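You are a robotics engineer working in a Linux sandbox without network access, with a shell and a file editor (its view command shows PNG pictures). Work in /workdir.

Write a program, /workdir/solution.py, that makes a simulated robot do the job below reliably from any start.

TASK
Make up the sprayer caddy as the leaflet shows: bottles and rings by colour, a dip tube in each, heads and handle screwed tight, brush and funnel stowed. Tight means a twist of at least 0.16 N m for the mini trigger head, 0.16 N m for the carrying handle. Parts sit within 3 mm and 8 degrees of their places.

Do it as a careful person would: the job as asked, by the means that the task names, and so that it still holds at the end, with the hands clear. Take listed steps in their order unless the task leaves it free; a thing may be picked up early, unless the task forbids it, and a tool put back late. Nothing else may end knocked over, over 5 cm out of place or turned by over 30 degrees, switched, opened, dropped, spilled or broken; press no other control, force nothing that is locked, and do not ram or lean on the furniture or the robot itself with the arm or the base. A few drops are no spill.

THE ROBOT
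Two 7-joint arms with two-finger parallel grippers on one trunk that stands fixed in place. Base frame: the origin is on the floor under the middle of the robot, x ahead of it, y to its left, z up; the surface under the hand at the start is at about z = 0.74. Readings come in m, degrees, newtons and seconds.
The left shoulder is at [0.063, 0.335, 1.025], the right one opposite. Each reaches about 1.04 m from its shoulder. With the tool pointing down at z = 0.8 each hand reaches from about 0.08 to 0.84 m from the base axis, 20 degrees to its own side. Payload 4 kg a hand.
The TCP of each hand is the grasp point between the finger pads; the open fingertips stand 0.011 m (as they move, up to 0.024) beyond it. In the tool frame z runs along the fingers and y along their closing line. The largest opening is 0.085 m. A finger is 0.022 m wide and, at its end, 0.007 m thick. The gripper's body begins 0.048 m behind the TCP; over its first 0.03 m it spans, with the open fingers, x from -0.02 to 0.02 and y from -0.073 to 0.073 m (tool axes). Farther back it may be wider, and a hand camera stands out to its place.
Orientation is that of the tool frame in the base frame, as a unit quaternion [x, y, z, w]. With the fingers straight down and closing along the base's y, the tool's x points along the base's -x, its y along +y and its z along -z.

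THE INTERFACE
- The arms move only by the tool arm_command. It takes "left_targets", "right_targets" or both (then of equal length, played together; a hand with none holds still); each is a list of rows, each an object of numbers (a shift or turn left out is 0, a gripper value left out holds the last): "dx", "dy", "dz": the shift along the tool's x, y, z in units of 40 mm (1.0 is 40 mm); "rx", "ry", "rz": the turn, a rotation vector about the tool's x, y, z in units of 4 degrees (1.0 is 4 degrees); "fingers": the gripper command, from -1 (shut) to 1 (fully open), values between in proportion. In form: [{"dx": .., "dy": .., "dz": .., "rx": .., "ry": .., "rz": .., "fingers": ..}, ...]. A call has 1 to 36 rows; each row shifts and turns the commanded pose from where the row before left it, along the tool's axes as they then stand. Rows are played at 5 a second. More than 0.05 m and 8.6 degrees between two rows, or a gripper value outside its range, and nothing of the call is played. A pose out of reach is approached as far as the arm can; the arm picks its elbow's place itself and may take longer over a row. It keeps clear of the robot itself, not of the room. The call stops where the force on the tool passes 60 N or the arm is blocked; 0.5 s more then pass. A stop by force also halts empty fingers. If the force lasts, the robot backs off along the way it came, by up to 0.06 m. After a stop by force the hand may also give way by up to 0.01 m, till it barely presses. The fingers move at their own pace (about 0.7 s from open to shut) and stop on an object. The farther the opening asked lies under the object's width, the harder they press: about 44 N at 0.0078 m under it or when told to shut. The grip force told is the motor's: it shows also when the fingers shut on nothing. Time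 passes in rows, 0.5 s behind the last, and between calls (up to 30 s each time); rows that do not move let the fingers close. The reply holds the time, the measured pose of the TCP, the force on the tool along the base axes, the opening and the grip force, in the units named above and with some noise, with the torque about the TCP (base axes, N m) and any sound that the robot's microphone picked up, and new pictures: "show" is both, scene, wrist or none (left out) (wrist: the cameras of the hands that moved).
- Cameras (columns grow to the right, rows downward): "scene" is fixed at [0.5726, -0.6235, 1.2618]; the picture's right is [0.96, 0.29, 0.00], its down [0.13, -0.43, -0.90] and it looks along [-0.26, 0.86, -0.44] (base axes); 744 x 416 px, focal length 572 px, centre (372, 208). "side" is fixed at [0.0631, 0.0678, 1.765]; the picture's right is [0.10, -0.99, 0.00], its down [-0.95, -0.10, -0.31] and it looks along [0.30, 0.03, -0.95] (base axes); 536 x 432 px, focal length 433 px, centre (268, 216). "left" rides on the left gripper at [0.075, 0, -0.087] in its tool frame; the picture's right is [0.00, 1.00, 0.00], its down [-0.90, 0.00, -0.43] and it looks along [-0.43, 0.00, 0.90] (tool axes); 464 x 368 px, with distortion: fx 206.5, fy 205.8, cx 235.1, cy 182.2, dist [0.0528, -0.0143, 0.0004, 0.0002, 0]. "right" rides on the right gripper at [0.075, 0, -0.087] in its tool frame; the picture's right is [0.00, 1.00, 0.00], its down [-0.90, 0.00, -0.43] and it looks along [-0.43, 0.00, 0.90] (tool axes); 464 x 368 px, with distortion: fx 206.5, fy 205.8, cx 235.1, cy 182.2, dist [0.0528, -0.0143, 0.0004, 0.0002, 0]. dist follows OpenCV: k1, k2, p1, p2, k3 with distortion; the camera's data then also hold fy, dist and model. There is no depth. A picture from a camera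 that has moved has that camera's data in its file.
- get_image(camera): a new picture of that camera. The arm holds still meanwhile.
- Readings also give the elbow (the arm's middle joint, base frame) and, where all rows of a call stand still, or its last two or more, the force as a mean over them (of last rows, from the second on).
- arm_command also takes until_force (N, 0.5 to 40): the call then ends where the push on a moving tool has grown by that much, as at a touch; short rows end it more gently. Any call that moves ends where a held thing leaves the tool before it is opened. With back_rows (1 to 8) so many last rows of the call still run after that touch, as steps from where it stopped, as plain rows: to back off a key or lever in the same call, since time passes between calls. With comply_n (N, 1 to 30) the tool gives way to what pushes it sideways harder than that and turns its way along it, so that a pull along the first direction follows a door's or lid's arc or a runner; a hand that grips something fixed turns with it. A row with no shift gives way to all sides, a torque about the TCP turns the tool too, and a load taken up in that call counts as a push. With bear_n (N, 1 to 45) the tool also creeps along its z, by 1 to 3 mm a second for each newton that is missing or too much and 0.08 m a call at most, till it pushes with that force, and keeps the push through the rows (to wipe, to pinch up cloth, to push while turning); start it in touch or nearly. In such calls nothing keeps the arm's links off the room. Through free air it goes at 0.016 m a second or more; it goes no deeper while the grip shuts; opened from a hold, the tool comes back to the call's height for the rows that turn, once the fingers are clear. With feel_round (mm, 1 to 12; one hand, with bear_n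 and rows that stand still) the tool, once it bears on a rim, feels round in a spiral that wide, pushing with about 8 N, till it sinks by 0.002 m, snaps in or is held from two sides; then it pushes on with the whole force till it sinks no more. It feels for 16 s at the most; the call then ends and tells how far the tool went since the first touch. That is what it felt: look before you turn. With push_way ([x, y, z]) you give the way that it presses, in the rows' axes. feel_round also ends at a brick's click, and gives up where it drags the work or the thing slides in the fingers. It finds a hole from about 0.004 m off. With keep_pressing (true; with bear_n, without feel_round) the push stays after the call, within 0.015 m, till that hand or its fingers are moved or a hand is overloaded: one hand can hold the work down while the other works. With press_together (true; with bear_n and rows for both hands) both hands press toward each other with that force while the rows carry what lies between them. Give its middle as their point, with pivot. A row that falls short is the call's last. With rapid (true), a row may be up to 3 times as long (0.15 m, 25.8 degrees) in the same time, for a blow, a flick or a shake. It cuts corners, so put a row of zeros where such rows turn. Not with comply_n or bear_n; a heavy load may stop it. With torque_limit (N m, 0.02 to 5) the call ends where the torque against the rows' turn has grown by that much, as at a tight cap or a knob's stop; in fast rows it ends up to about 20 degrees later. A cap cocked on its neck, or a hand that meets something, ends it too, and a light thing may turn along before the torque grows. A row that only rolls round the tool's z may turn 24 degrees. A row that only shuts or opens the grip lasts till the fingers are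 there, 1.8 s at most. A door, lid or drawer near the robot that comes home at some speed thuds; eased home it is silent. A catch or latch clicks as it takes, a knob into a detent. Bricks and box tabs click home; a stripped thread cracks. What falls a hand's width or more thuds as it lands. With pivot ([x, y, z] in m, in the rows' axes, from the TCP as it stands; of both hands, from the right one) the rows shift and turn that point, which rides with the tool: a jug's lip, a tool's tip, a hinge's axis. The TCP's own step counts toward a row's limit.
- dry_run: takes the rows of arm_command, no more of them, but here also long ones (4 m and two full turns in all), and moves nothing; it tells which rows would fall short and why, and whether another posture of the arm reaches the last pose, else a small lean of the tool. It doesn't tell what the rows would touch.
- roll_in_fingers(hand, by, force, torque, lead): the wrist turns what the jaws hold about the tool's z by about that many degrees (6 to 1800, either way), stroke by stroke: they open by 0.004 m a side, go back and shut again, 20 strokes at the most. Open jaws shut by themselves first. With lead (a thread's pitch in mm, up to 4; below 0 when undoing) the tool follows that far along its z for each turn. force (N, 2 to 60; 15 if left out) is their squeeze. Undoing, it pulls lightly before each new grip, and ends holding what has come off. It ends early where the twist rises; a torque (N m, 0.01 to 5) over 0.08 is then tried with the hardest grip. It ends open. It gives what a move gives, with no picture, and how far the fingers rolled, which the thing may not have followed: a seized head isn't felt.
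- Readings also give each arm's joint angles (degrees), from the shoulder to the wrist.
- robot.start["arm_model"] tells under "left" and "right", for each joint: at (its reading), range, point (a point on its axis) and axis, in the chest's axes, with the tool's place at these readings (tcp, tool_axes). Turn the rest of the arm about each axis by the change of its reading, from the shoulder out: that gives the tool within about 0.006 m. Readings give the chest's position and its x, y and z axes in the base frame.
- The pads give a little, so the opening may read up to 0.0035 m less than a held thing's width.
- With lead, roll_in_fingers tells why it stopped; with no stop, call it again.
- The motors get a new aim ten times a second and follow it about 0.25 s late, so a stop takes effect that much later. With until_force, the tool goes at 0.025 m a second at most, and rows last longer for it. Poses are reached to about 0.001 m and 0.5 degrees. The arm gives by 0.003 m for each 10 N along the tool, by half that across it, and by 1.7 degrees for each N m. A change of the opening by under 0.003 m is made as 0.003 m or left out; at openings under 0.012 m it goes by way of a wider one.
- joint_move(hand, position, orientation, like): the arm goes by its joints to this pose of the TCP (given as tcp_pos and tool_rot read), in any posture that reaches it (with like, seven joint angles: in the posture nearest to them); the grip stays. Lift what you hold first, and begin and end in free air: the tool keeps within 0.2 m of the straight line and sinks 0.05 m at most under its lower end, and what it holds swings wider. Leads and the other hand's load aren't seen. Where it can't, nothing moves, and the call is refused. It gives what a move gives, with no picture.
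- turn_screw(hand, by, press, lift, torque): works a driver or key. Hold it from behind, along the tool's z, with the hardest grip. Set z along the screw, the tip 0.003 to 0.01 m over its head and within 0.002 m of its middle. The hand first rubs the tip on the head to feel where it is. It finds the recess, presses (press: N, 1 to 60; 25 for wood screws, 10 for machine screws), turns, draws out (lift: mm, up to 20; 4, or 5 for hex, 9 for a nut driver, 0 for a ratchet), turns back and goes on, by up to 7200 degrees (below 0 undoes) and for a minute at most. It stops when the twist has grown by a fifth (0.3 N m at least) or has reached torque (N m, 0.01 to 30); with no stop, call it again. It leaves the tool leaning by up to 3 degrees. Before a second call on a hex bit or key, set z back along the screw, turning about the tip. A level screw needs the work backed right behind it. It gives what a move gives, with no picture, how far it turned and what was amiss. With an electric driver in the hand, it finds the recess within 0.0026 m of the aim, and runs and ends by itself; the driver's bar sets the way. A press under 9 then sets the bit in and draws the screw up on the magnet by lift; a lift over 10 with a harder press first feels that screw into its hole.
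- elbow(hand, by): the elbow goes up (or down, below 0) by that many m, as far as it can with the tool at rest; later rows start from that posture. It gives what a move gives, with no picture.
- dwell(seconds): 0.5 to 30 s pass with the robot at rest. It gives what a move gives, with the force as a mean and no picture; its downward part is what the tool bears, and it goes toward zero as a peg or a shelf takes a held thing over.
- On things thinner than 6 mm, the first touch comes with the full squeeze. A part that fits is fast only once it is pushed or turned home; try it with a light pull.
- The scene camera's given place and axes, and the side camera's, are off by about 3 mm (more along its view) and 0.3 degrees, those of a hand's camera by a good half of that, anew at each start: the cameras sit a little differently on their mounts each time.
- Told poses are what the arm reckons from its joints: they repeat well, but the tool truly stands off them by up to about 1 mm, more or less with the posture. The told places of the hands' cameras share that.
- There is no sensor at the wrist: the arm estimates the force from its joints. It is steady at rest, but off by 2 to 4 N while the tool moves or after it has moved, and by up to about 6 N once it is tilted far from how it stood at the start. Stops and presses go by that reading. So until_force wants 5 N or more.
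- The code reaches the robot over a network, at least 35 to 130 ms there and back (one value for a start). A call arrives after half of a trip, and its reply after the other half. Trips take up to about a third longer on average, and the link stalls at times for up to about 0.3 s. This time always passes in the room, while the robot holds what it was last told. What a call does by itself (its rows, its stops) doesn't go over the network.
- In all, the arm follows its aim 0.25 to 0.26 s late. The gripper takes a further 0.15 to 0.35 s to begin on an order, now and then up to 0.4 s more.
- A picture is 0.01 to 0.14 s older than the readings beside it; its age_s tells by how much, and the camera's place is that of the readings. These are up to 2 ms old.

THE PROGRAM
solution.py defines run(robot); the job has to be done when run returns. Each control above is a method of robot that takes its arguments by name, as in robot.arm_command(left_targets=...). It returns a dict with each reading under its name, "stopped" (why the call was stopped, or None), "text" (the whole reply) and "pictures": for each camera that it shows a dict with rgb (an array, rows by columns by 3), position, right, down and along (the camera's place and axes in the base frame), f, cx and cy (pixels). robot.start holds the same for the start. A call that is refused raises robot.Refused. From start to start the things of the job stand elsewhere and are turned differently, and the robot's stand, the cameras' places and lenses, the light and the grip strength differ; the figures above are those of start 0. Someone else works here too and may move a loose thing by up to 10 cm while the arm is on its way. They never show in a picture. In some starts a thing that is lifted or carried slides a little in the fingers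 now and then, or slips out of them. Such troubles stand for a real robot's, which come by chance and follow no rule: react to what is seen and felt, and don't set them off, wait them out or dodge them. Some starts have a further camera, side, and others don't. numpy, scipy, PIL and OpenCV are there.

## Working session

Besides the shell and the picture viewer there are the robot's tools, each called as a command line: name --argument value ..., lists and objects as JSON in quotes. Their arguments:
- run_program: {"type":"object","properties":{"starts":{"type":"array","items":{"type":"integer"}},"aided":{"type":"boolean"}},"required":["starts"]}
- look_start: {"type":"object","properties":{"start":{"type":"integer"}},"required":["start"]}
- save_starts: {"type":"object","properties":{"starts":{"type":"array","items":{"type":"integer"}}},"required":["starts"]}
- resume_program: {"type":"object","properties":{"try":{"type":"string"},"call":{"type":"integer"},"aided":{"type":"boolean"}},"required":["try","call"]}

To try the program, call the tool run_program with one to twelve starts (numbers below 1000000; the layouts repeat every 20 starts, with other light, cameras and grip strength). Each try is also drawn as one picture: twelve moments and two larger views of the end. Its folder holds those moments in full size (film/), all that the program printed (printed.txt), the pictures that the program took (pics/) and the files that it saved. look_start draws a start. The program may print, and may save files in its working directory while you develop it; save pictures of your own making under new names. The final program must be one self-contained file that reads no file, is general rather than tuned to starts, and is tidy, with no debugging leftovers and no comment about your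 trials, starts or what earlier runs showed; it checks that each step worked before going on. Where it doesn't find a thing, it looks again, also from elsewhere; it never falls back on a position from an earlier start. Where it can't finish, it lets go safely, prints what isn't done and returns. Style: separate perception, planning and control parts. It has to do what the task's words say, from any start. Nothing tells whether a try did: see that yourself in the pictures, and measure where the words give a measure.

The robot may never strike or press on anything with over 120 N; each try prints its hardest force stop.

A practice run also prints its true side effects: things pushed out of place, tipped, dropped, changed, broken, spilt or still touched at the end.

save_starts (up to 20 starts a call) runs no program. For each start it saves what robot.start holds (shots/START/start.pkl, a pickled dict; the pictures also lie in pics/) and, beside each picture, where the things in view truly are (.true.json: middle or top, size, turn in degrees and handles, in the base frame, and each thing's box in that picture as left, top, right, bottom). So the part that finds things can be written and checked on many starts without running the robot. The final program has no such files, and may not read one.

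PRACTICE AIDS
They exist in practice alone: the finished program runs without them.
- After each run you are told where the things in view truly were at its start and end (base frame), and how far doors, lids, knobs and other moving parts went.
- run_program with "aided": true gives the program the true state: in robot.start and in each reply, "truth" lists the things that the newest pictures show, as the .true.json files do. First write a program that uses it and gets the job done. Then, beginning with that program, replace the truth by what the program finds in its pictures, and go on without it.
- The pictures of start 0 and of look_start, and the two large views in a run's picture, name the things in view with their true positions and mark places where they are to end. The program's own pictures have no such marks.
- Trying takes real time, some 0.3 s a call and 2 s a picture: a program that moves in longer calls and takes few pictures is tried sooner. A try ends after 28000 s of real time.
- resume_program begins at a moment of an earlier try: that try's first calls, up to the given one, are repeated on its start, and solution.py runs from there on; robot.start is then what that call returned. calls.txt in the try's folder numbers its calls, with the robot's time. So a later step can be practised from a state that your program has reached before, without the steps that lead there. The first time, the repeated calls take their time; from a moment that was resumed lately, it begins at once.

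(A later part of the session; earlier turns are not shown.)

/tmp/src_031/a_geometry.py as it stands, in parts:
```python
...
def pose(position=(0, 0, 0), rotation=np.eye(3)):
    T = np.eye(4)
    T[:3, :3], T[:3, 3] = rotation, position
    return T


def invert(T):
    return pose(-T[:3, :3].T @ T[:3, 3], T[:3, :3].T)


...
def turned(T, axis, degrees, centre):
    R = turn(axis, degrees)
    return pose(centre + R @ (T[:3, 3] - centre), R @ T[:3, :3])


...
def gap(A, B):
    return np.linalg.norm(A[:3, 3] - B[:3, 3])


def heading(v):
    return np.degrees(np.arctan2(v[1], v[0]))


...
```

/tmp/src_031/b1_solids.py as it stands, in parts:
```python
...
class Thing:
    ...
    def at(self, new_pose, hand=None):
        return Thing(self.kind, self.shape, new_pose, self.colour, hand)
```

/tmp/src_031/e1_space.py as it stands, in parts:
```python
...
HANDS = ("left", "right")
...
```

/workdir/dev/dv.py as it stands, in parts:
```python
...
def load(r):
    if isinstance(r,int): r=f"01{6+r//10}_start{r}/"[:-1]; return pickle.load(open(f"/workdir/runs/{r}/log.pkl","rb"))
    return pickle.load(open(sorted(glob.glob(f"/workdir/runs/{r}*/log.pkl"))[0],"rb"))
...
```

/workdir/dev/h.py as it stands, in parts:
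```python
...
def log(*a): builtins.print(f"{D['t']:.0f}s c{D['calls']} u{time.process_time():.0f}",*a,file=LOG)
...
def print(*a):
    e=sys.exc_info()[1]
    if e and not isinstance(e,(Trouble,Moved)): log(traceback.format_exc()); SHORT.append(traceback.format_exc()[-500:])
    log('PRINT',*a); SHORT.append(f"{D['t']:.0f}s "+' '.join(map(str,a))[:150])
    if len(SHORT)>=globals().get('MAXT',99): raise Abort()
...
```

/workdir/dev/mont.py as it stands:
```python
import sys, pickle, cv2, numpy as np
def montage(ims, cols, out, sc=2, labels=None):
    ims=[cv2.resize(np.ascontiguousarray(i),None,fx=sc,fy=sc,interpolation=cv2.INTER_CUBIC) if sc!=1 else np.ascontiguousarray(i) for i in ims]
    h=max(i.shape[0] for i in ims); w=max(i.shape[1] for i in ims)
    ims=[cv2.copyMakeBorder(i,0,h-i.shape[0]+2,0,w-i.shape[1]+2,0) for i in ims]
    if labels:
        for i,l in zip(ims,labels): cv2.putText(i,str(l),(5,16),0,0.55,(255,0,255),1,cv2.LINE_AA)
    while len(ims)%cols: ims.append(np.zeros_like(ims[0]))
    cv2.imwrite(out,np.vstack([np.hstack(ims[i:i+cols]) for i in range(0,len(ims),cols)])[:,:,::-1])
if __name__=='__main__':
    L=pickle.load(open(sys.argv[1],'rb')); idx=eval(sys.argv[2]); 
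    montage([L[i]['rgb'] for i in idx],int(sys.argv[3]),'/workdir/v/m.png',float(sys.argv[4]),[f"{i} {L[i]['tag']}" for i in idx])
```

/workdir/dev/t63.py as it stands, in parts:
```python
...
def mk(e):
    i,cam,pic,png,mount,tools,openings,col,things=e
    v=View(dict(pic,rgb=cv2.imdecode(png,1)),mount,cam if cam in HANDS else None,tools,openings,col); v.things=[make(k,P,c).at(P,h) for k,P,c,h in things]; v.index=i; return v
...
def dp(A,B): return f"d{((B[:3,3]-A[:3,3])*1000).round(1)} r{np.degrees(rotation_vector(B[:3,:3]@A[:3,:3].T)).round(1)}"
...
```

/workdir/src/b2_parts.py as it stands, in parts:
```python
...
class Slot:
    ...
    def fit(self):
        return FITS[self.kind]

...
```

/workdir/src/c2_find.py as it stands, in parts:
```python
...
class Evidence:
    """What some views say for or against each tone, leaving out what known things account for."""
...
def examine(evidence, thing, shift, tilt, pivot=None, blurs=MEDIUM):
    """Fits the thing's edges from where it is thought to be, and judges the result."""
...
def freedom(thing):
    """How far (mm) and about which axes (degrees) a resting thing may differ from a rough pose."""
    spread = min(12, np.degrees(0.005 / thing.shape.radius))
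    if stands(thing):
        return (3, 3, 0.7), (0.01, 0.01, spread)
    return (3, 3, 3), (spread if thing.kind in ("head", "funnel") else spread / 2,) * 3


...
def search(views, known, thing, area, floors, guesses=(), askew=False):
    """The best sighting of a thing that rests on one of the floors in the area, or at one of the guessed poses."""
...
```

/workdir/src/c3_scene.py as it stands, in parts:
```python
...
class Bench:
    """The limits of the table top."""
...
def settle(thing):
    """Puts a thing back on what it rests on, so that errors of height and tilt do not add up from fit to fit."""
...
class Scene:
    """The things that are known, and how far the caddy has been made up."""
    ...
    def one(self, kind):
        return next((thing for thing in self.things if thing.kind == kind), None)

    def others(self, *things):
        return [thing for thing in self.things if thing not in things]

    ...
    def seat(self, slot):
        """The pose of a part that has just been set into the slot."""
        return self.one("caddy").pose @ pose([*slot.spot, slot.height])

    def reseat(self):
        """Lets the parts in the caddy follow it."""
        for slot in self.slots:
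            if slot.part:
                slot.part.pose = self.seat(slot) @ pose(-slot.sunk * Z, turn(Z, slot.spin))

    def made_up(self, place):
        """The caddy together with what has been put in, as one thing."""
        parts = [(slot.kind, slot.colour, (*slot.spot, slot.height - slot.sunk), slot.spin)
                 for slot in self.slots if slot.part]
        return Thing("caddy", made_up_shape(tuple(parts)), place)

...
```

```bash
cd /workdir; cat src/b2_parts.py | sed -n 1,270p
```

```text
POCKETS = dict(green=(50, -50), yellow=(-50, -50), red=(50, 50), blue=(-50, 50))     # in the caddy, mm
BRUSH_HOLE, FUNNEL_HOLE = (0, 66), (0, -64)
PEGS = (-94.5, -31.5, 31.5, 94.5)                                                     # along the peg board, mm
RACK_PLACES = dict(funnel=[(0, 0, 8)], brush=[(50, 0, 8)], tube=[(x, 0, 10) for x in (90, 126, 162, 198)])


def disc(radius, height, tone=None, at=(0, 0)):
    return Solid(lathe((radius, height - 0.1), (radius, height + 0.1)) + [*at, 0], tone)


def caddy_shape(_):
    top = (34.8, 35.0)
    marks = [disc(6.4, 34.9, "dark", BRUSH_HOLE), disc(5, 34.9, "dark", FUNNEL_HOLE)]
    for colour, (x, y) in POCKETS.items():
        marks += [Solid(box((x - 21.7, x + 21.7), (y - 21.7, y + 21.7), top), "dark"),
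                  Solid(box(np.sign(x) * np.array([75, 84.1]), (y - 20, y + 20), top), colour),
                  Solid(box((x - 20, x + 20), np.sign(y) * np.array([75, 84.1]), top), colour)]
    return Shape([Solid(slab(88, 88, 12, 0, 34.9)), Solid(lathe((3.8, 35), (3.8, 53.5), sides=12))], marks, 9)


def bottle_shape(colour):
    body = np.vstack([slab(19.5, 19.5, 4.5, 0), slab(21, 21, 5, 1.5, 72), lathe((15.3, 77.6))])
    return Shape([Solid(body, "milky"), Solid(lathe((9.7, 77.6), (9.7, 101)), "milky")],
                 [Solid(slab(21.15, 21.15, 5, 35, 66), colour), disc(7.5, 101)], 8)


def ring_shape(colour):
    return Shape([Solid(lathe((16, 0), (16, 9), sides=32), colour)], [disc(10.8, 0), disc(10.8, 9)], 3.5)


def tube_shape(_):
    return Shape([Solid(lathe((6, 86), (5.8, 97), (5, 98)), "white"), Solid(lathe((9.6, 84.9), (9.6, 86.3)), "white"),
                  Solid(lathe((6.1, 72), (6.5, 77), (6.5, 84.9)), "white"),
                  Solid(lathe((2.1, 10), (2.1, 72), sides=12), "white"),
                  Solid(lathe((2.6, 0), (4.1, 3), (4.1, 10), sides=16), "blue")], spacing=3.5)


def brush_shape(_):
    return Shape([Solid(lathe((5.9, 0), (5.9, 64)), "teal"), Solid(lathe((7.5, 64), (7.5, 100)))],
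                 [disc(7.3, 100, "white")], 4.5)


def funnel_shape(_):
    return Shape([Solid(lathe((4.2, 0), (4.3, 32.4), sides=16), "orange"),
                  Solid(lathe((4.3, 32.4), (22, 54.7), (22, 64), sides=32), "orange")], [disc(20.6, 64, "orange")])


def head_shape(_):
    """The collar's opening is at the origin; the nozzle points along x."""
    body = mirrored((-10.4, 6.5, 28.6), (-12.3, 6.5, 36.8), (-5.3, 6.5, 43.1), (24.5, 6.1, 41.5), (24.5, 6.1, 36.4),
                    (11.5, 6.5, 30))
    nozzle = lathe((5.2, 25), (5.2, 33.5), (4.2, 34.5), sides=16)[:, ::-1] + [0, 0, 38.6]
    trigger = mirrored((17.7, 4.6, 28.2), (24.1, 4.6, 31.5), (30, 4.6, 9.3), (26.4, 4.6, 9.3))
    seam = [disc(13, 13), disc(12.15, 14)]      # both sides of the dark gap over the collar
    return Shape([Solid(lathe((13.8, 0), (13.8, 12.5), (13.3, 13)), "white"), Solid(lathe((12.1, 13), (12.1, 25.5)), "white"),
                  Solid(rounded(body, 2.7), "white"), Solid(nozzle, "black"), Solid(trigger, "black")],
                 [disc(10.5, 0), *seam], 4.5)


def handle_shape(_):
    """The foot is at the origin; the bar lies along x."""
    return Shape([Solid(lathe((19, 0), (19, 5), sides=32), "black"), Solid(lathe((9.5, 5), (7, 30)), "black"),
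                  Solid(lathe((7, 30), (7, 134)), "black"),
                  Solid(rounded(box((-27.8, 27.8), (-3.9, 3.9), (137, 145.8)), 4.2), "black")], [disc(4.5, 0)], 6)


def rack_shape(_):
    wide = (-25, 25)
    blocks = [box((-26.5, 222), (-35, 35), (0, 8)), box((-26.5, 69.5), wide, (8, 30.5)),
              box((69.5, 222), wide, (85, 94.6)), box((69.5, 77), wide, (8, 85)), box((214.5, 222), wide, (8, 85))]
    return Shape([Solid(block, "wood") for block in blocks], spacing=14)


def board_shape(_):
    pegs = [Solid(lathe((8.7, 10), (8.7, 20), sides=16) + [x, 0, 0], "wood") for x in PEGS]
    return Shape([Solid(box((-119.5, 119.5), (-25, 25), (0, 10)), "wood")] + pegs, spacing=10)


def leaflet_shape(_):
    """The middle of the lower edge is at the origin; the card leans back along x."""
    def patch(corners, proud, tone):
        flat = np.array([(depth, across, up) for across, up in corners for depth in (-proud, 2)], float)
        return Solid(flat @ turn(Y, 27).T + [0, 0, 2], tone)

    prints = [[(-94, 12), (-163, 12), (-163, 81), (-94, 81)], [(39, 28), (18, 84), (-8, 86), (-33, 50), (-12, 12)],
              [(169, 205), (143, 244), (88, 231), (114, 186)]]
    return Shape([patch(itertools.product((-200, 200), (0, 298)), 0, "pale")],
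                 [patch(corners, 0.2, "print") for corners in prints], 20)


def neighbours_shape(_):
    """Room that is left to the next work place, in the rack's frame."""
    return Shape([Solid(box((60, 450), (-300, -70), (0, 125))), Solid(box((330, 600), (-500, -170), (0, 300)))])


def unseen_shape(_):
    """Room that is kept clear of until the table has been looked at."""
    return Shape([Solid(box((200, 700), (-500, 700), (0, 125))), Solid(box((700, 1000), (-500, 700), (0, 300)))])


@dataclass(frozen=True)
class Kind:
    build: callable
    turns: int          # how many turns about its z axis leave it looking the same; 0 for a round thing
    ups: tuple          # its own directions that point up in the ways it comes to rest
    steady: int = 1     # how many of these, from the first on, are fit for setting it down


KINDS = dict(
    unseen=Kind(unseen_shape, 1, (Z,)),
    neighbours=Kind(neighbours_shape, 1, (Z,)),
    caddy=Kind(caddy_shape, 1, (Z,)),
    rack=Kind(rack_shape, 1, (Z,)),
    board=Kind(board_shape, 2, (Z,)),
    leaflet=Kind(leaflet_shape, 1, (Z,)),
    bottle=Kind(bottle_shape, 4, (Z, X), 2),
    ring=Kind(ring_shape, 0, (Z,)),
    tube=Kind(tube_shape, 0, (unit([1, 0, 0.07]),)),
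    brush=Kind(brush_shape, 0, (unit([1, 0, 0.025]), Z, -Z)),
    funnel=Kind(funnel_shape, 0, (unit([1, 0, 0.32]), -Z, Z, unit([1, 0, 0.8]), unit([1, 0, 2])), 2),
    handle=Kind(handle_shape, 2, (Z, unit([0, 1, -0.08])), 2),
    head=Kind(head_shape, 1, (Z, unit([0, 1, -0.1]), unit([0, -1, -0.1]), *spread_directions(28)), 3))


@lru_cache(maxsize=None)
def shape_of(kind, colour=None):
    return KINDS[kind].build(colour)


def make(kind, place, colour=None):
    return Thing(kind, shape_of(kind, colour), place, colour)


@lru_cache(maxsize=1)
def made_up_shape(parts):
    """The caddy with parts in it, each given by its kind, colour, place and spin. Only the colour codes keep their tones."""
    solids, marks = [], []
    for kind, colour, place, spin in (("caddy", None, (0, 0, 0), 0), *parts):
        shape = shape_of(kind, colour)
        for face in shape.faces:
            corners = carry(pose(place, turn(Z, spin)), face.corners) / MM
            (solids if face in shape.solids else marks).append(Solid(corners, face.tone if colour or kind == "caddy" else None))
    return Shape(solids, marks, 9)


@dataclass(frozen=True)
class Fit:
    """How a kind of part goes into its place."""
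    height: float           # of its origin over that of the bottle or caddy, when it has been set in
    depth: float            # how far it goes in from the mouth
    slack: float = 6 * MM   # nothing can hold it up this near to the end of that way
    thread: float = 0.0     # how much farther a thread draws it down
    winding: float = 0.0    # and the angle that this takes
    slide: float = 0.0      # the last of the way, which it slides by itself where a hand has no room
    taps: int = 7           # how often it may be tried at the mouth before its seat in the fingers is in doubt
    hardly_shows: bool = False      # whether, once it is in, pictures cannot tell it from the empty place


ON_BOTTLE = ("ring", "tube", "head")
FITS = dict(bottle=Fit(6 * MM, 29 * MM),
            ring=Fit(78 * MM, 23 * MM, taps=3),
            tube=Fit(16.6 * MM, 84.5 * MM, taps=5, hardly_shows=True),
            head=Fit(96 * MM, 19 * MM, 4.4 * MM, 6 * MM, 720, taps=13),
            handle=Fit(41.5 * MM, 14 * MM, 7 * MM, 3.75 * MM, 1080),
            funnel=Fit(6 * MM, 29 * MM, slide=10 * MM),
            brush=Fit(6 * MM, 29 * MM, slide=12 * MM))


@dataclass(eq=False)
class Slot:
    """A place in the made-up caddy."""
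    kind: str
    pocket: str = None
    part: Thing = None      # what has been put there
    spin: float = 0.0       # the part's turn against the caddy
    wound: float = 0.0      # how far it has been turned along its thread
    tried: bool = False     # whether a part has been held over its mouth, and so may have dropped in
    done: bool = False
    failures: float = 0.0

    @property
    def fit(self):
        return FITS[self.kind]

    @property
    def colour(self):
        return self.pocket if self.kind in ("bottle", "ring") else None

    @property
    def height(self):
        return self.fit.height + FITS["bottle"].height * (self.kind in ON_BOTTLE)

    @property
    def to_go(self):
        """The turn that is left to the end of the thread."""
        return self.fit.winding - self.wound

    @property
    def sunk(self):
        """How far the thread has drawn the part down."""
        return self.fit.thread and self.fit.thread * min(1.0, round(self.wound / self.fit.winding, 1))

    @property
    def spot(self):
        return np.array(POCKETS.get(self.pocket) or dict(brush=BRUSH_HOLE, funnel=FUNNEL_HOLE).get(self.kind, (0, 0))) * MM

    @property
    def name(self):
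        return f"{self.kind} at the {self.pocket} pocket" if self.pocket else self.kind


# The hand, in its tool frame.

WIDEST = 0.085
CAMERA = pose([0.075, 0, -0.0874], turn(Y, -25.45) @ turn(Z, 90))


def fingertip(opening):
    """How far the fingertips stand beyond the TCP; they swing forward as the fingers close."""
    return np.sqrt(0.0575 ** 2 - (opening / 2 - 0.0057) ** 2) - 0.033


def pinch_point(opening):
    """The point about which a held part turns when it slides in the fingers."""
    return (fingertip(opening) - 5 * MM) * Z


@lru_cache(maxsize=8)
def pads_shape(opening):
    """The finger ends as the hand's own camera sees them."""
    tip, inner = fingertip(opening) / MM, opening / MM / 2 + 0.8
    arc = [(6.2 + 5.2 * np.cos(a), tip - 5.2 + 5.2 * np.sin(a)) for a in np.radians([0, 30, 60, 90])]
    outline = [(side * x, z) for side in (1, -1) for x, z in [(11.4, tip - 37.8)] + arc]
    rubber, plate = (np.array([(x, inner + y, z) for x, z in outline for y in ys]) for ys in ((0, 0.9), (0.9, 6)))
    back = np.array([(x, inner + y, tip - z) for x in (-8.2, 8.2) for y, z in ((6, 7), (12.1, 11), (12.1, 37.8), (6, 37.8))])
    return Shape([Solid(points * [1, side, 1], tone) for side in (1, -1)
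                  for points, tone in ((rubber, "dark"), (plate, None), (back, "dark"))])


@lru_cache(maxsize=24)
def hand_shape(opening, whole=True):
    """Fingers, links and palm; the whole hand also has the camera, its fittings, the wrist and a margin round the links."""
    tip, inner = fingertip(opening) / MM, opening / MM / 2
    crank = 0.8 * (1 - opening / WIDEST)
    knee = (30.6 + 31.5 * np.cos(crank) + 4.1 * np.sin(crank), -83.5 + 31.5 * np.sin(crank) - 4.1 * np.cos(crank))

    def link(start, end, radius, half):
        return np.vstack([lathe((radius, -half), (radius, half), sides=8)[:, [2, 0, 1]] + [0, *joint]
                          for joint in (start, end)])

    knuckle, heel = (inner + 8, tip - 44.5), (inner + 25.5, tip - 51)
    finger = [box((-11, 11), (inner, inner + 7.2), (tip - 37.5, tip)),
              np.vstack([box((-8, 8), [inner + 7.2], (tip - 44, tip - 6.5)), box((-8, 8), [inner + 13], (tip - 44, tip - 11))]),
              link(knuckle, heel, 7, 13.5), link(heel, knee, *((9, 13.5) if whole else (7, 7))),
              link((30.6, -83.5), knee, *((10, 13.5) if whole else (8, 8))),
              link((13.2, -77.5), knuckle, 6, 19.5)]
    blocks = [points * [1, side, 1] for points in finger for side in (1, -1)]
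    blocks.append(np.vstack([box((-18, 18), (-20, 20), [-48]), box((-30, 30), (-42, 42), (-75, -100))]))
    if whole:
        blocks += [lathe((41, -100), (47, -160), (47, -290), sides=12), box((-57, -30), (-16, 16), (-83, -127)),
                   mirrored((66, 14, -92), (84, 14, -83), (98, 14, -110), (81, 14, -121), (40, 8, -125)),
                   box((40, 92), (-46, 46), (-150, -185))]
    return Shape([Solid(points, "black") for points in blocks])
```

```bash
cd /workdir; cat > dev/t70.py <<'E'
# collect the caddy rechecks that follow a tightening
from cp import *
import re
out=[]
for d in sorted(glob.glob('/workdir/runs/03[012]_start*')):
    L=open(d+'/log.txt').read().split('\n'); want={}
    for i,l in enumerate(L):
        if '  tight ' in l:
            ax=next(re.search(r'\[ ?([-\d. ]+)\]',x.split('}')[-1]).group(1) for x in L[i::-1] if '. arm_c' in x)
            for x in L[i:i+14]:
                if 'recheck caddy' in x: want[int(re.search(r' v(\d+)',x).group(1))]=(l,x,np.array(ax.split(),float)); break
    f=open(d+'/views.pkl','rb'); prev=[]
    while True:
        try: e=pickle.load(f)
        except Exception: break
        if e[0] in want and e[1] in HANDS: out.append(dict(run=d.split('/')[-1],view=e,info=want[e[0]]))
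pickle.dump(out,open('/workdir/dev/tight.pkl','wb')); print(len(out))
E
cd dev; python3 t70.py; cat dv.py | head -40
```

```text
147
"""development helpers for perception"""
import os; os.environ["OMP_NUM_THREADS"]=os.environ["OPENBLAS_NUM_THREADS"]="1"
import sys,pickle,glob,time,os
sys.path.insert(0,'/workdir/dev')
for f in [f[9:] for f in sorted(glob.glob('/workdir/src/*.py'))]: exec(compile(open('/workdir/'+f).read(),'/workdir/'+f,'exec'))
from mont import montage
np.set_printoptions(precision=3,suppress=True,linewidth=170)
def load(r):
    if isinstance(r,int): r=f"01{6+r//10}_start{r}/"[:-1]; return pickle.load(open(f"/workdir/runs/{r}/log.pkl","rb"))
    return pickle.load(open(sorted(glob.glob(f"/workdir/runs/{r}*/log.pkl"))[0],"rb"))
def mkview(p,mount=None):
    st=p['state']; tools={h:pose(st[h+'_tcp_pos'],Rotation.from_quat(st[h+'_tool_rot']).as_matrix()) for h in('left','right')}
    return View(p,np.eye(4) if mount is None else mount,p['cam'] if p['cam'] in tools else None,tools,{h:st[h+'_opening'] for h in tools})
def overlay(view,things,others=(),sc=3,around=None,half=None,size=None):
    im=cv2.resize(view.rgb,None,fx=sc,fy=sc,interpolation=cv2.INTER_CUBIC); allp=[]
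    for t in things:
        _,px,_,_,_=visible_edges(view,t,list(things)+list(others),step=1.5); allp.append(px)
        for u in px: cv2.circle(im,tuple(np.round(((u+.5)*sc-.5)*16).astype(int)),10,(255,0,255),-1,cv2.LINE_AA,4)
    if around is not None:
        c,d=view.project(np.array(around)); r=half*view.focal[0]/d*sc; c=(c+.5)*sc-.5; k=size/(2*r)
        im=cv2.warpAffine(im,np.array([[k,0,size/2-k*c[0]],[0,k,size/2-k*c[1]]]),(size,size),flags=cv2.INTER_AREA if k<1 else cv2.INTER_LINEAR)
    return im
def closeup(view,thing,others=(),size=300,pad=1.15):
    c=carry(view.placed(thing),thing.shape.centre); half=thing.shape.radius*pad
    d=view.project(c)[1]; sc=max(1,min(8,int(np.ceil(size/(2*half*view.focal[0]/max(d,.02))))))
    return overlay(view,[thing],others,sc,c,half,size)
def truths(L):
    T={}
    for p in L:
        t=p['start'].get('truth') if p['tag']=='start' else p.get('truth')
        t=(t['things'] if isinstance(t,dict) else t) or []
        for k in t: T[(k['name'],tuple(k['centre']))]=k
    return list(T.values())
def calib(views):
    h=views[0].hand
    th=Thing('fingers',pads_shape(views[0].openings[h]),np.eye(4),hand=h)
    u=Unknown(th,2.0,0.02,pivot=[0.075,0,-0.087]); fit_edges([u],views,blurs=(4,3,2,1.3,.9,.7))
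    C=invert(views[0].tools[h])@views[0].pose
    return invert(C)@invert(th.pose)@C,u
def true_things(L):
```

```bash
cd /workdir; cat > dev/t71.py <<'E'
from t63 import mk,dp
from cp import *
C=pickle.load(open('/workdir/dev/tight.pkl','rb'))
def scene_of(v):
    sc=Scene(Bench(.6)); sc.things=[t for t in v.things]; cad=sc.one('caddy')
    for s in sc.slots:
        for t in sc.things:
            if (t.kind,t.colour)==(s.kind,s.colour) and not t.hand and gap(t.pose,sc.seat(s))<.0075 and t.pose[2,2]>.999:
                s.part=t; s.spin=heading((invert(sc.seat(s))@t.pose)[:3,0]); s.wound=s.fit.winding if gap(t.pose,sc.seat(s))>.001 else 0
    return sc
for c in C[int(sys.argv[1])::2]:
    v=mk(c['view']); sc=scene_of(v); cad=sc.one('caddy'); P0=cad.pose.copy(); ax=c['info'][2]; t0=time.time()
    whole,ev=sc.made_up(cad.pose),Evidence([v],sc.others(cad,*sc.seated))
    S=[examine(ev,whole.at(turned(cad.pose,Z,-a,ax)),*freedom(cad)) for a in range(0,26,5)]
    b=max(S,key=lambda s:s.support); t1=time.time()-t0
    cad.pose=b.thing.pose; settle(cad); sc.reseat()
    a=examine(Evidence([v],sc.others(cad)),cad.at(cad.pose),*freedom(cad))
    print(c['run'],c['info'][0].split()[4],' '.join(c['info'][1].split()[5:]),'| new',f'{b.support:.2f}',[int(s.support*100) for s in S],dp(P0,b.thing.pose),f'then {a.support:.2f}',dp(b.thing.pose,a.thing.pose),f'{t1:.1f}s',flush=True)
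E
cd dev; (python3 t71.py 0 > /tmp/a0 2>&1 & python3 t71.py 1 > /tmp/a1 2>&1; wait); cat /tmp/a0 /tmp/a1 | sort | sed 's/  */ /g' | awk '{s=$0; sub(/.* s0\./,"",s); if (s+0<70) print}' | cut -c1-230; cat /tmp/a0 /tmp/a1 | sed 's/.*then //' | cut -c1-4 | sort | uniq -c | tr '\n' ' '
```

```text
030_start30 handle True m-0.05 s0.67 d[ 0.9 -1.3 0. ] r[-0. -0. -2.3] v167 | new 0.63 [62, 63, 63, 24, 21, 21] d[ 0.5 -1.1 0.3] r[-0. -0. -2.4] then 0.67 d[ 0.3 -0.2 -0.2] r[0. 0. 0.1] 2.4s
030_start30 head True m-0.36 s0.62 d[-0.1 -0.2 0. ] r[ 0. 0. -0.1] v156 | new 0.55 [54, 53, 22, 20, 17, 16] d[ 0. -0.2 0.6] r[ 0. -0. -0.2] then 0.61 d[-0.1 0. -0.9] r[0. 0. 0.2] 2.0s
030_start33 handle True m-0.38 s0.63 d[ 1.1 -1.2 0. ] r[-0. 0. -1.] v155 | new 0.57 [57, 57, 41, 25, 20, 17] d[ 1.5 -1. -0.1] r[ 0. 0. -0.9] then 0.62 d[-0.3 -0.1 -1.1] r[-0. -0. -0.1] 2.4s
030_start33 head True m-0.54 s0.62 d[1.5 0.2 0. ] r[ 0. 0. -0.2] v123 | new 0.51 [51, 37, 22, 22, 16, 15] d[ 2.1 0.6 -0.2] r[-0. 0. -0.2] then 0.59 d[-0.6 -0.4 -0.3] r[ 0. -0. -0.] 1.9s
030_start34 handle True m0.08 s0.69 d[ 1.2 -0.6 0. ] r[-0. -0. -0.4] v183 | new 0.69 [66, 68, 30, 30, 28, 28] d[ 1.1 -0.6 0.3] r[ 0. -0. -0.4] then 0.69 d[ 0.1 0. -0.5] r[-0. 0. -0.] 2.2s
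030_start34 head True m0.02 s0.69 d[1.5 0.8 0. ] r[0. 0. 0.] v159 | new 0.59 [59, 58, 39, 33, 32, 31] d[ 1.4 1.3 -0.3] r[ 0. 0. -0.3] then 0.70 d[ 0.1 -0.5 0.2] r[0. 0. 0.3] 1.9s
030_start35 handle True m-0.03 s0.69 d[-1.8 2.5 0. ] r[-0. -0. -2.4] v147 | new 0.69 [69, 67, 67, 28, 26, 24] d[-2.3 2.5 -0.2] r[ 0. -0. -2.4] then 0.69 d[ 0.4 0.1 -0.3] r[-0. 0. 0.] 2.2s
031_start34 handle True m0.10 s0.67 d[ 0.7 -1.3 0. ] r[-0. 0. -0.5] v147 | new 0.68 [67, 67, 34, 31, 27, 24] d[ 0.6 -1.3 0.4] r[ 0. -0. -0.5] then 0.68 d[ 0.1 0. -0.5] r[-0. 0. -0.] 2.4s
031_start38 handle True m-0.17 s0.65 d[-0.8 -0.4 0. ] r[-0. -0. -0.4] v187 | new 0.63 [62, 62, 62, 21, 19, 22] d[-0.7 -0.2 0.4] r[-0. -0. -0.2] then 0.66 d[-0. -0.2 -0.7] r[ 0. 0. -0.2] 2.3s
031_start39 head False m-0.26 s0.39 d[0. 0. 0.] r[0. 0. 0.] v117 ov138 | new 0.70 [36, 70, 69, 69, 30, 31] d[11.1 8.4 -0.5] r[-0. 0. -7.8] then 0.87 d[ 0. 0. -0.2] r[ 0. -0. -0.1] 2.1s
031_start39 head True m-0.01 s0.68 d[ 0.6 -0.8 0. ] r[ 0. 0. -0.2] v103 | new 0.53 [51, 53, 24, 17, 16, 14] d[ 1.1 -1.1 0.6] r[ 0. 0. -0.2] then 0.69 d[-0.5 0.4 -1.2] r[-0. -0. 0.] 1.7s
031_start40 head True m-0.28 s0.60 d[-4.3 5.9 0. ] r[ 0. -0. -3.1] v135 | new 0.69 [68, 68, 34, 21, 22, 18] d[-4.2 5.5 0.3] r[ 0. -0. -3.] then 0.75 d[-0.1 0.2 -0.5] r[-0. 0. -0.1] 2.3s
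031_start42 handle True m-0.03 s0.61 d[ 2.9 -2.5 0. ] r[-0. 0. -1.] v153 | new 0.58 [58, 58, 36, 23, 23, 17] d[ 2.6 -2.4 0.4] r[-0. -0. -0.9] then 0.61 d[ 0.3 -0.1 -1. ] r[ 0. 0. -0.1] 2.3s
031_start42 head True m-0.18 s0.64 d[ 2.5 -1.8 0. ] r[-0. -0. -0.] v138 | new 0.59 [59, 28, 21, 19, 18, 19] d[ 1.8 -1.4 0.4] r[-0. -0. 0.1] then 0.62 d[ 0.5 -0.4 -0.4] r[ 0. 0. -0.1] 2.2s
031_start42 head True m-0.45 s0.67 d[ 2.3 -1.9 0. ] r[ 0. -0. -0.1] v124 | new 0.53 [53, 40, 28, 23, 22, 18] d[ 2.4 -1.7 0.6] r[ 0. 0. -0.3] then 0.61 d[-0.2 -0.2 -0.5] r[ 0. -0. 0.3] 1.9s
031_start42 head True m-0.54 s0.54 d[2.8 5.1 0. ] r[ 0. 0. -4.9] v131 | new 0.56 [32, 56, 36, 23, 16, 21] d[3. 5.1 0.2] r[ 0. 0. -4.6] then 0.63 d[-0.3 -0.1 -0.5] r[-0. -0. -0.1] 2.1s
031_start43 handle True m-0.06 s0.65 d[-0.3 0.8 0. ] r[ 0. -0. -0.1] v145 | new 0.56 [56, 56, 42, 19, 16, 15] d[-0.3 1. 0.1] r[-0. 0. -0.] then 0.65 d[-0. -0.2 -0.9] r[-0. 0. -0.1] 2.5s
031_start44 handle True m-0.35 s0.61 d[ 1.1 -1.6 0. ] r[-0. 0. -0.2] v217 | new 0.58 [56, 57, 57, 19, 15, 14] d[ 0.9 -1.6 -0. ] r[ 0. -0. -0.2] then 0.61 d[ 0.2 0. -0.9] r[-0. 0. 0.] 2.1s
031_start44 head True m-0.20 s0.65 d[ 0.2 -1.1 0. ] r[ 0. 0. -0.9] v174 | new 0.50 [50, 26, 17, 15, 13, 10] d[ 0.4 -0.9 -0.7] r[ 0. 0. -0.8] then 0.65 d[-0.2 -0.2 -0.4] r[-0. -0. -0.1] 1.6s
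032_start46 head True m-0.19 s0.69 d[0.4 1. 0. ] r[-0. 0. -0.5] v134 | new 0.59 [59, 51, 29, 24, 24, 19] d[0.2 0.8 0.2] r[ 0. -0. -0.5] then 0.69 d[ 0.2 0.1 -0.5] r[-0. 0. 0.] 2.2s
032_start46 head True m-0.42 s0.69 d[-0.8 -2.1 0. ] r[-0. -0. -0.4] v141 | new 0.70 [69, 69, 34, 31, 32, 25] d[-0.6 -2.4 0.3] r[ 0. 0. -0.4] then 0.70 d[-0.2 0.3 -0.9] r[-0. -0. 0.] 2.2s
032_start47 handle True m-0.31 s0.64 d[ 3.7 -0.5 0. ] r[ 0. -0. -6.5] v163 | new 0.64 [63, 63, 63, 61, 25, 17] d[ 3.7 -0.8 0.8] r[ 0. -0. -6.2] then 0.69 d[ 0.1 0.3 -0.6] r[-0. 0. -0.2] 2.2s
032_start47 head True m-0.21 s0.67 d[9.1 4.2 0. ] r[-0. 0. -5.4] v137 | new 0.63 [30, 62, 61, 27, 29, 30] d[9.1 4.2 0.8] r[ 0. -0. -5.5] then 0.71 d[ 0. -0.1 -0.6] r[0. 0. 0.1] 1.9s
032_start48 handle True m-0.37 s0.60 d[0.5 1. 0. ] r[ 0. -0. -0.] v151 | new 0.59 [58, 56, 42, 22, 18, 18] d[ 0.5 0.9 -0.5] r[ 0. 0. -0.1] then 0.60 d[-0. 0. -0.9] r[-0. -0. 0.1] 2.1s
032_start49 handle True m-0.05 s0.68 d[1.1 1. 0. ] r[-0. -0. -2.4] v170 | new 0.61 [60, 60, 61, 23, 22, 18] d[1.2 1. 0.7] r[ 0. -0. -2.2] then 0.68 d[ 0. 0. -0.9] r[-0. 0. -0.1] 2.1s
032_start52 handle True m0.04 s0.69 d[ 0.9 -0.4 0. ] r[ 0. 0. -0.2] v161 | new 0.69 [69, 69, 35, 28, 26, 20] d[ 0.7 -0.6 -0.1] r[ 0. -0. -0.1] then 0.69 d[ 0.2 0.2 -0.1] r[-0. 0. -0.1] 2.3s
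032_start52 head True m-0.03 s0.68 d[ 1.9 -0.7 0. ] r[-0. -0. -0.6] v120 | new 0.57 [57, 56, 28, 28, 19, 24] d[ 2.1 -0.7 -0.1] r[ 0. -0. -0.7] then 0.67 d[-0.3 -0. -0.6] r[-0. -0. 0.2] 1.9s
032_start53 head True m-0.41 s0.54 d[-1. 8.6 0. ] r[ 0. 0. -6.9] v126 | new 0.67 [32, 66, 67, 33, 36, 30] d[ 7.5 7.9 -0.3] r[ 0. 0. -6.9] then 0.84 d[-0. 0.1 -0.1] r[-0. -0. -0.] 1.8s
032_start56 head True m-0.36 s0.69 d[-0.9 -0.9 0. ] r[-0. -0. -0.1] v164 | new 0.64 [63, 62, 24, 21, 18, 19] d[-1.1 -0.8 0.2] r[ 0. -0. -0.1] then 0.73 d[ 0.3 -0. 0.3] r[-0. 0. -0.] 2.2s
      1 0.59       1 0.60       4 0.61       2 0.62       1 0.63       2 0.65       1 0.66       3 0.67       5 0.68       8 0.69       8 0.70       8 0.71      11 0.72       6 0.73       8 0.74      11 0.75       7 0.76       7 0.77       3 0.78       6 0.79       7 0.80       8 0.81       8 0.82       1 0.83       5 0.84       4 0.85       2 0.86       6 0.87       2 0.88       1 0.92 
```

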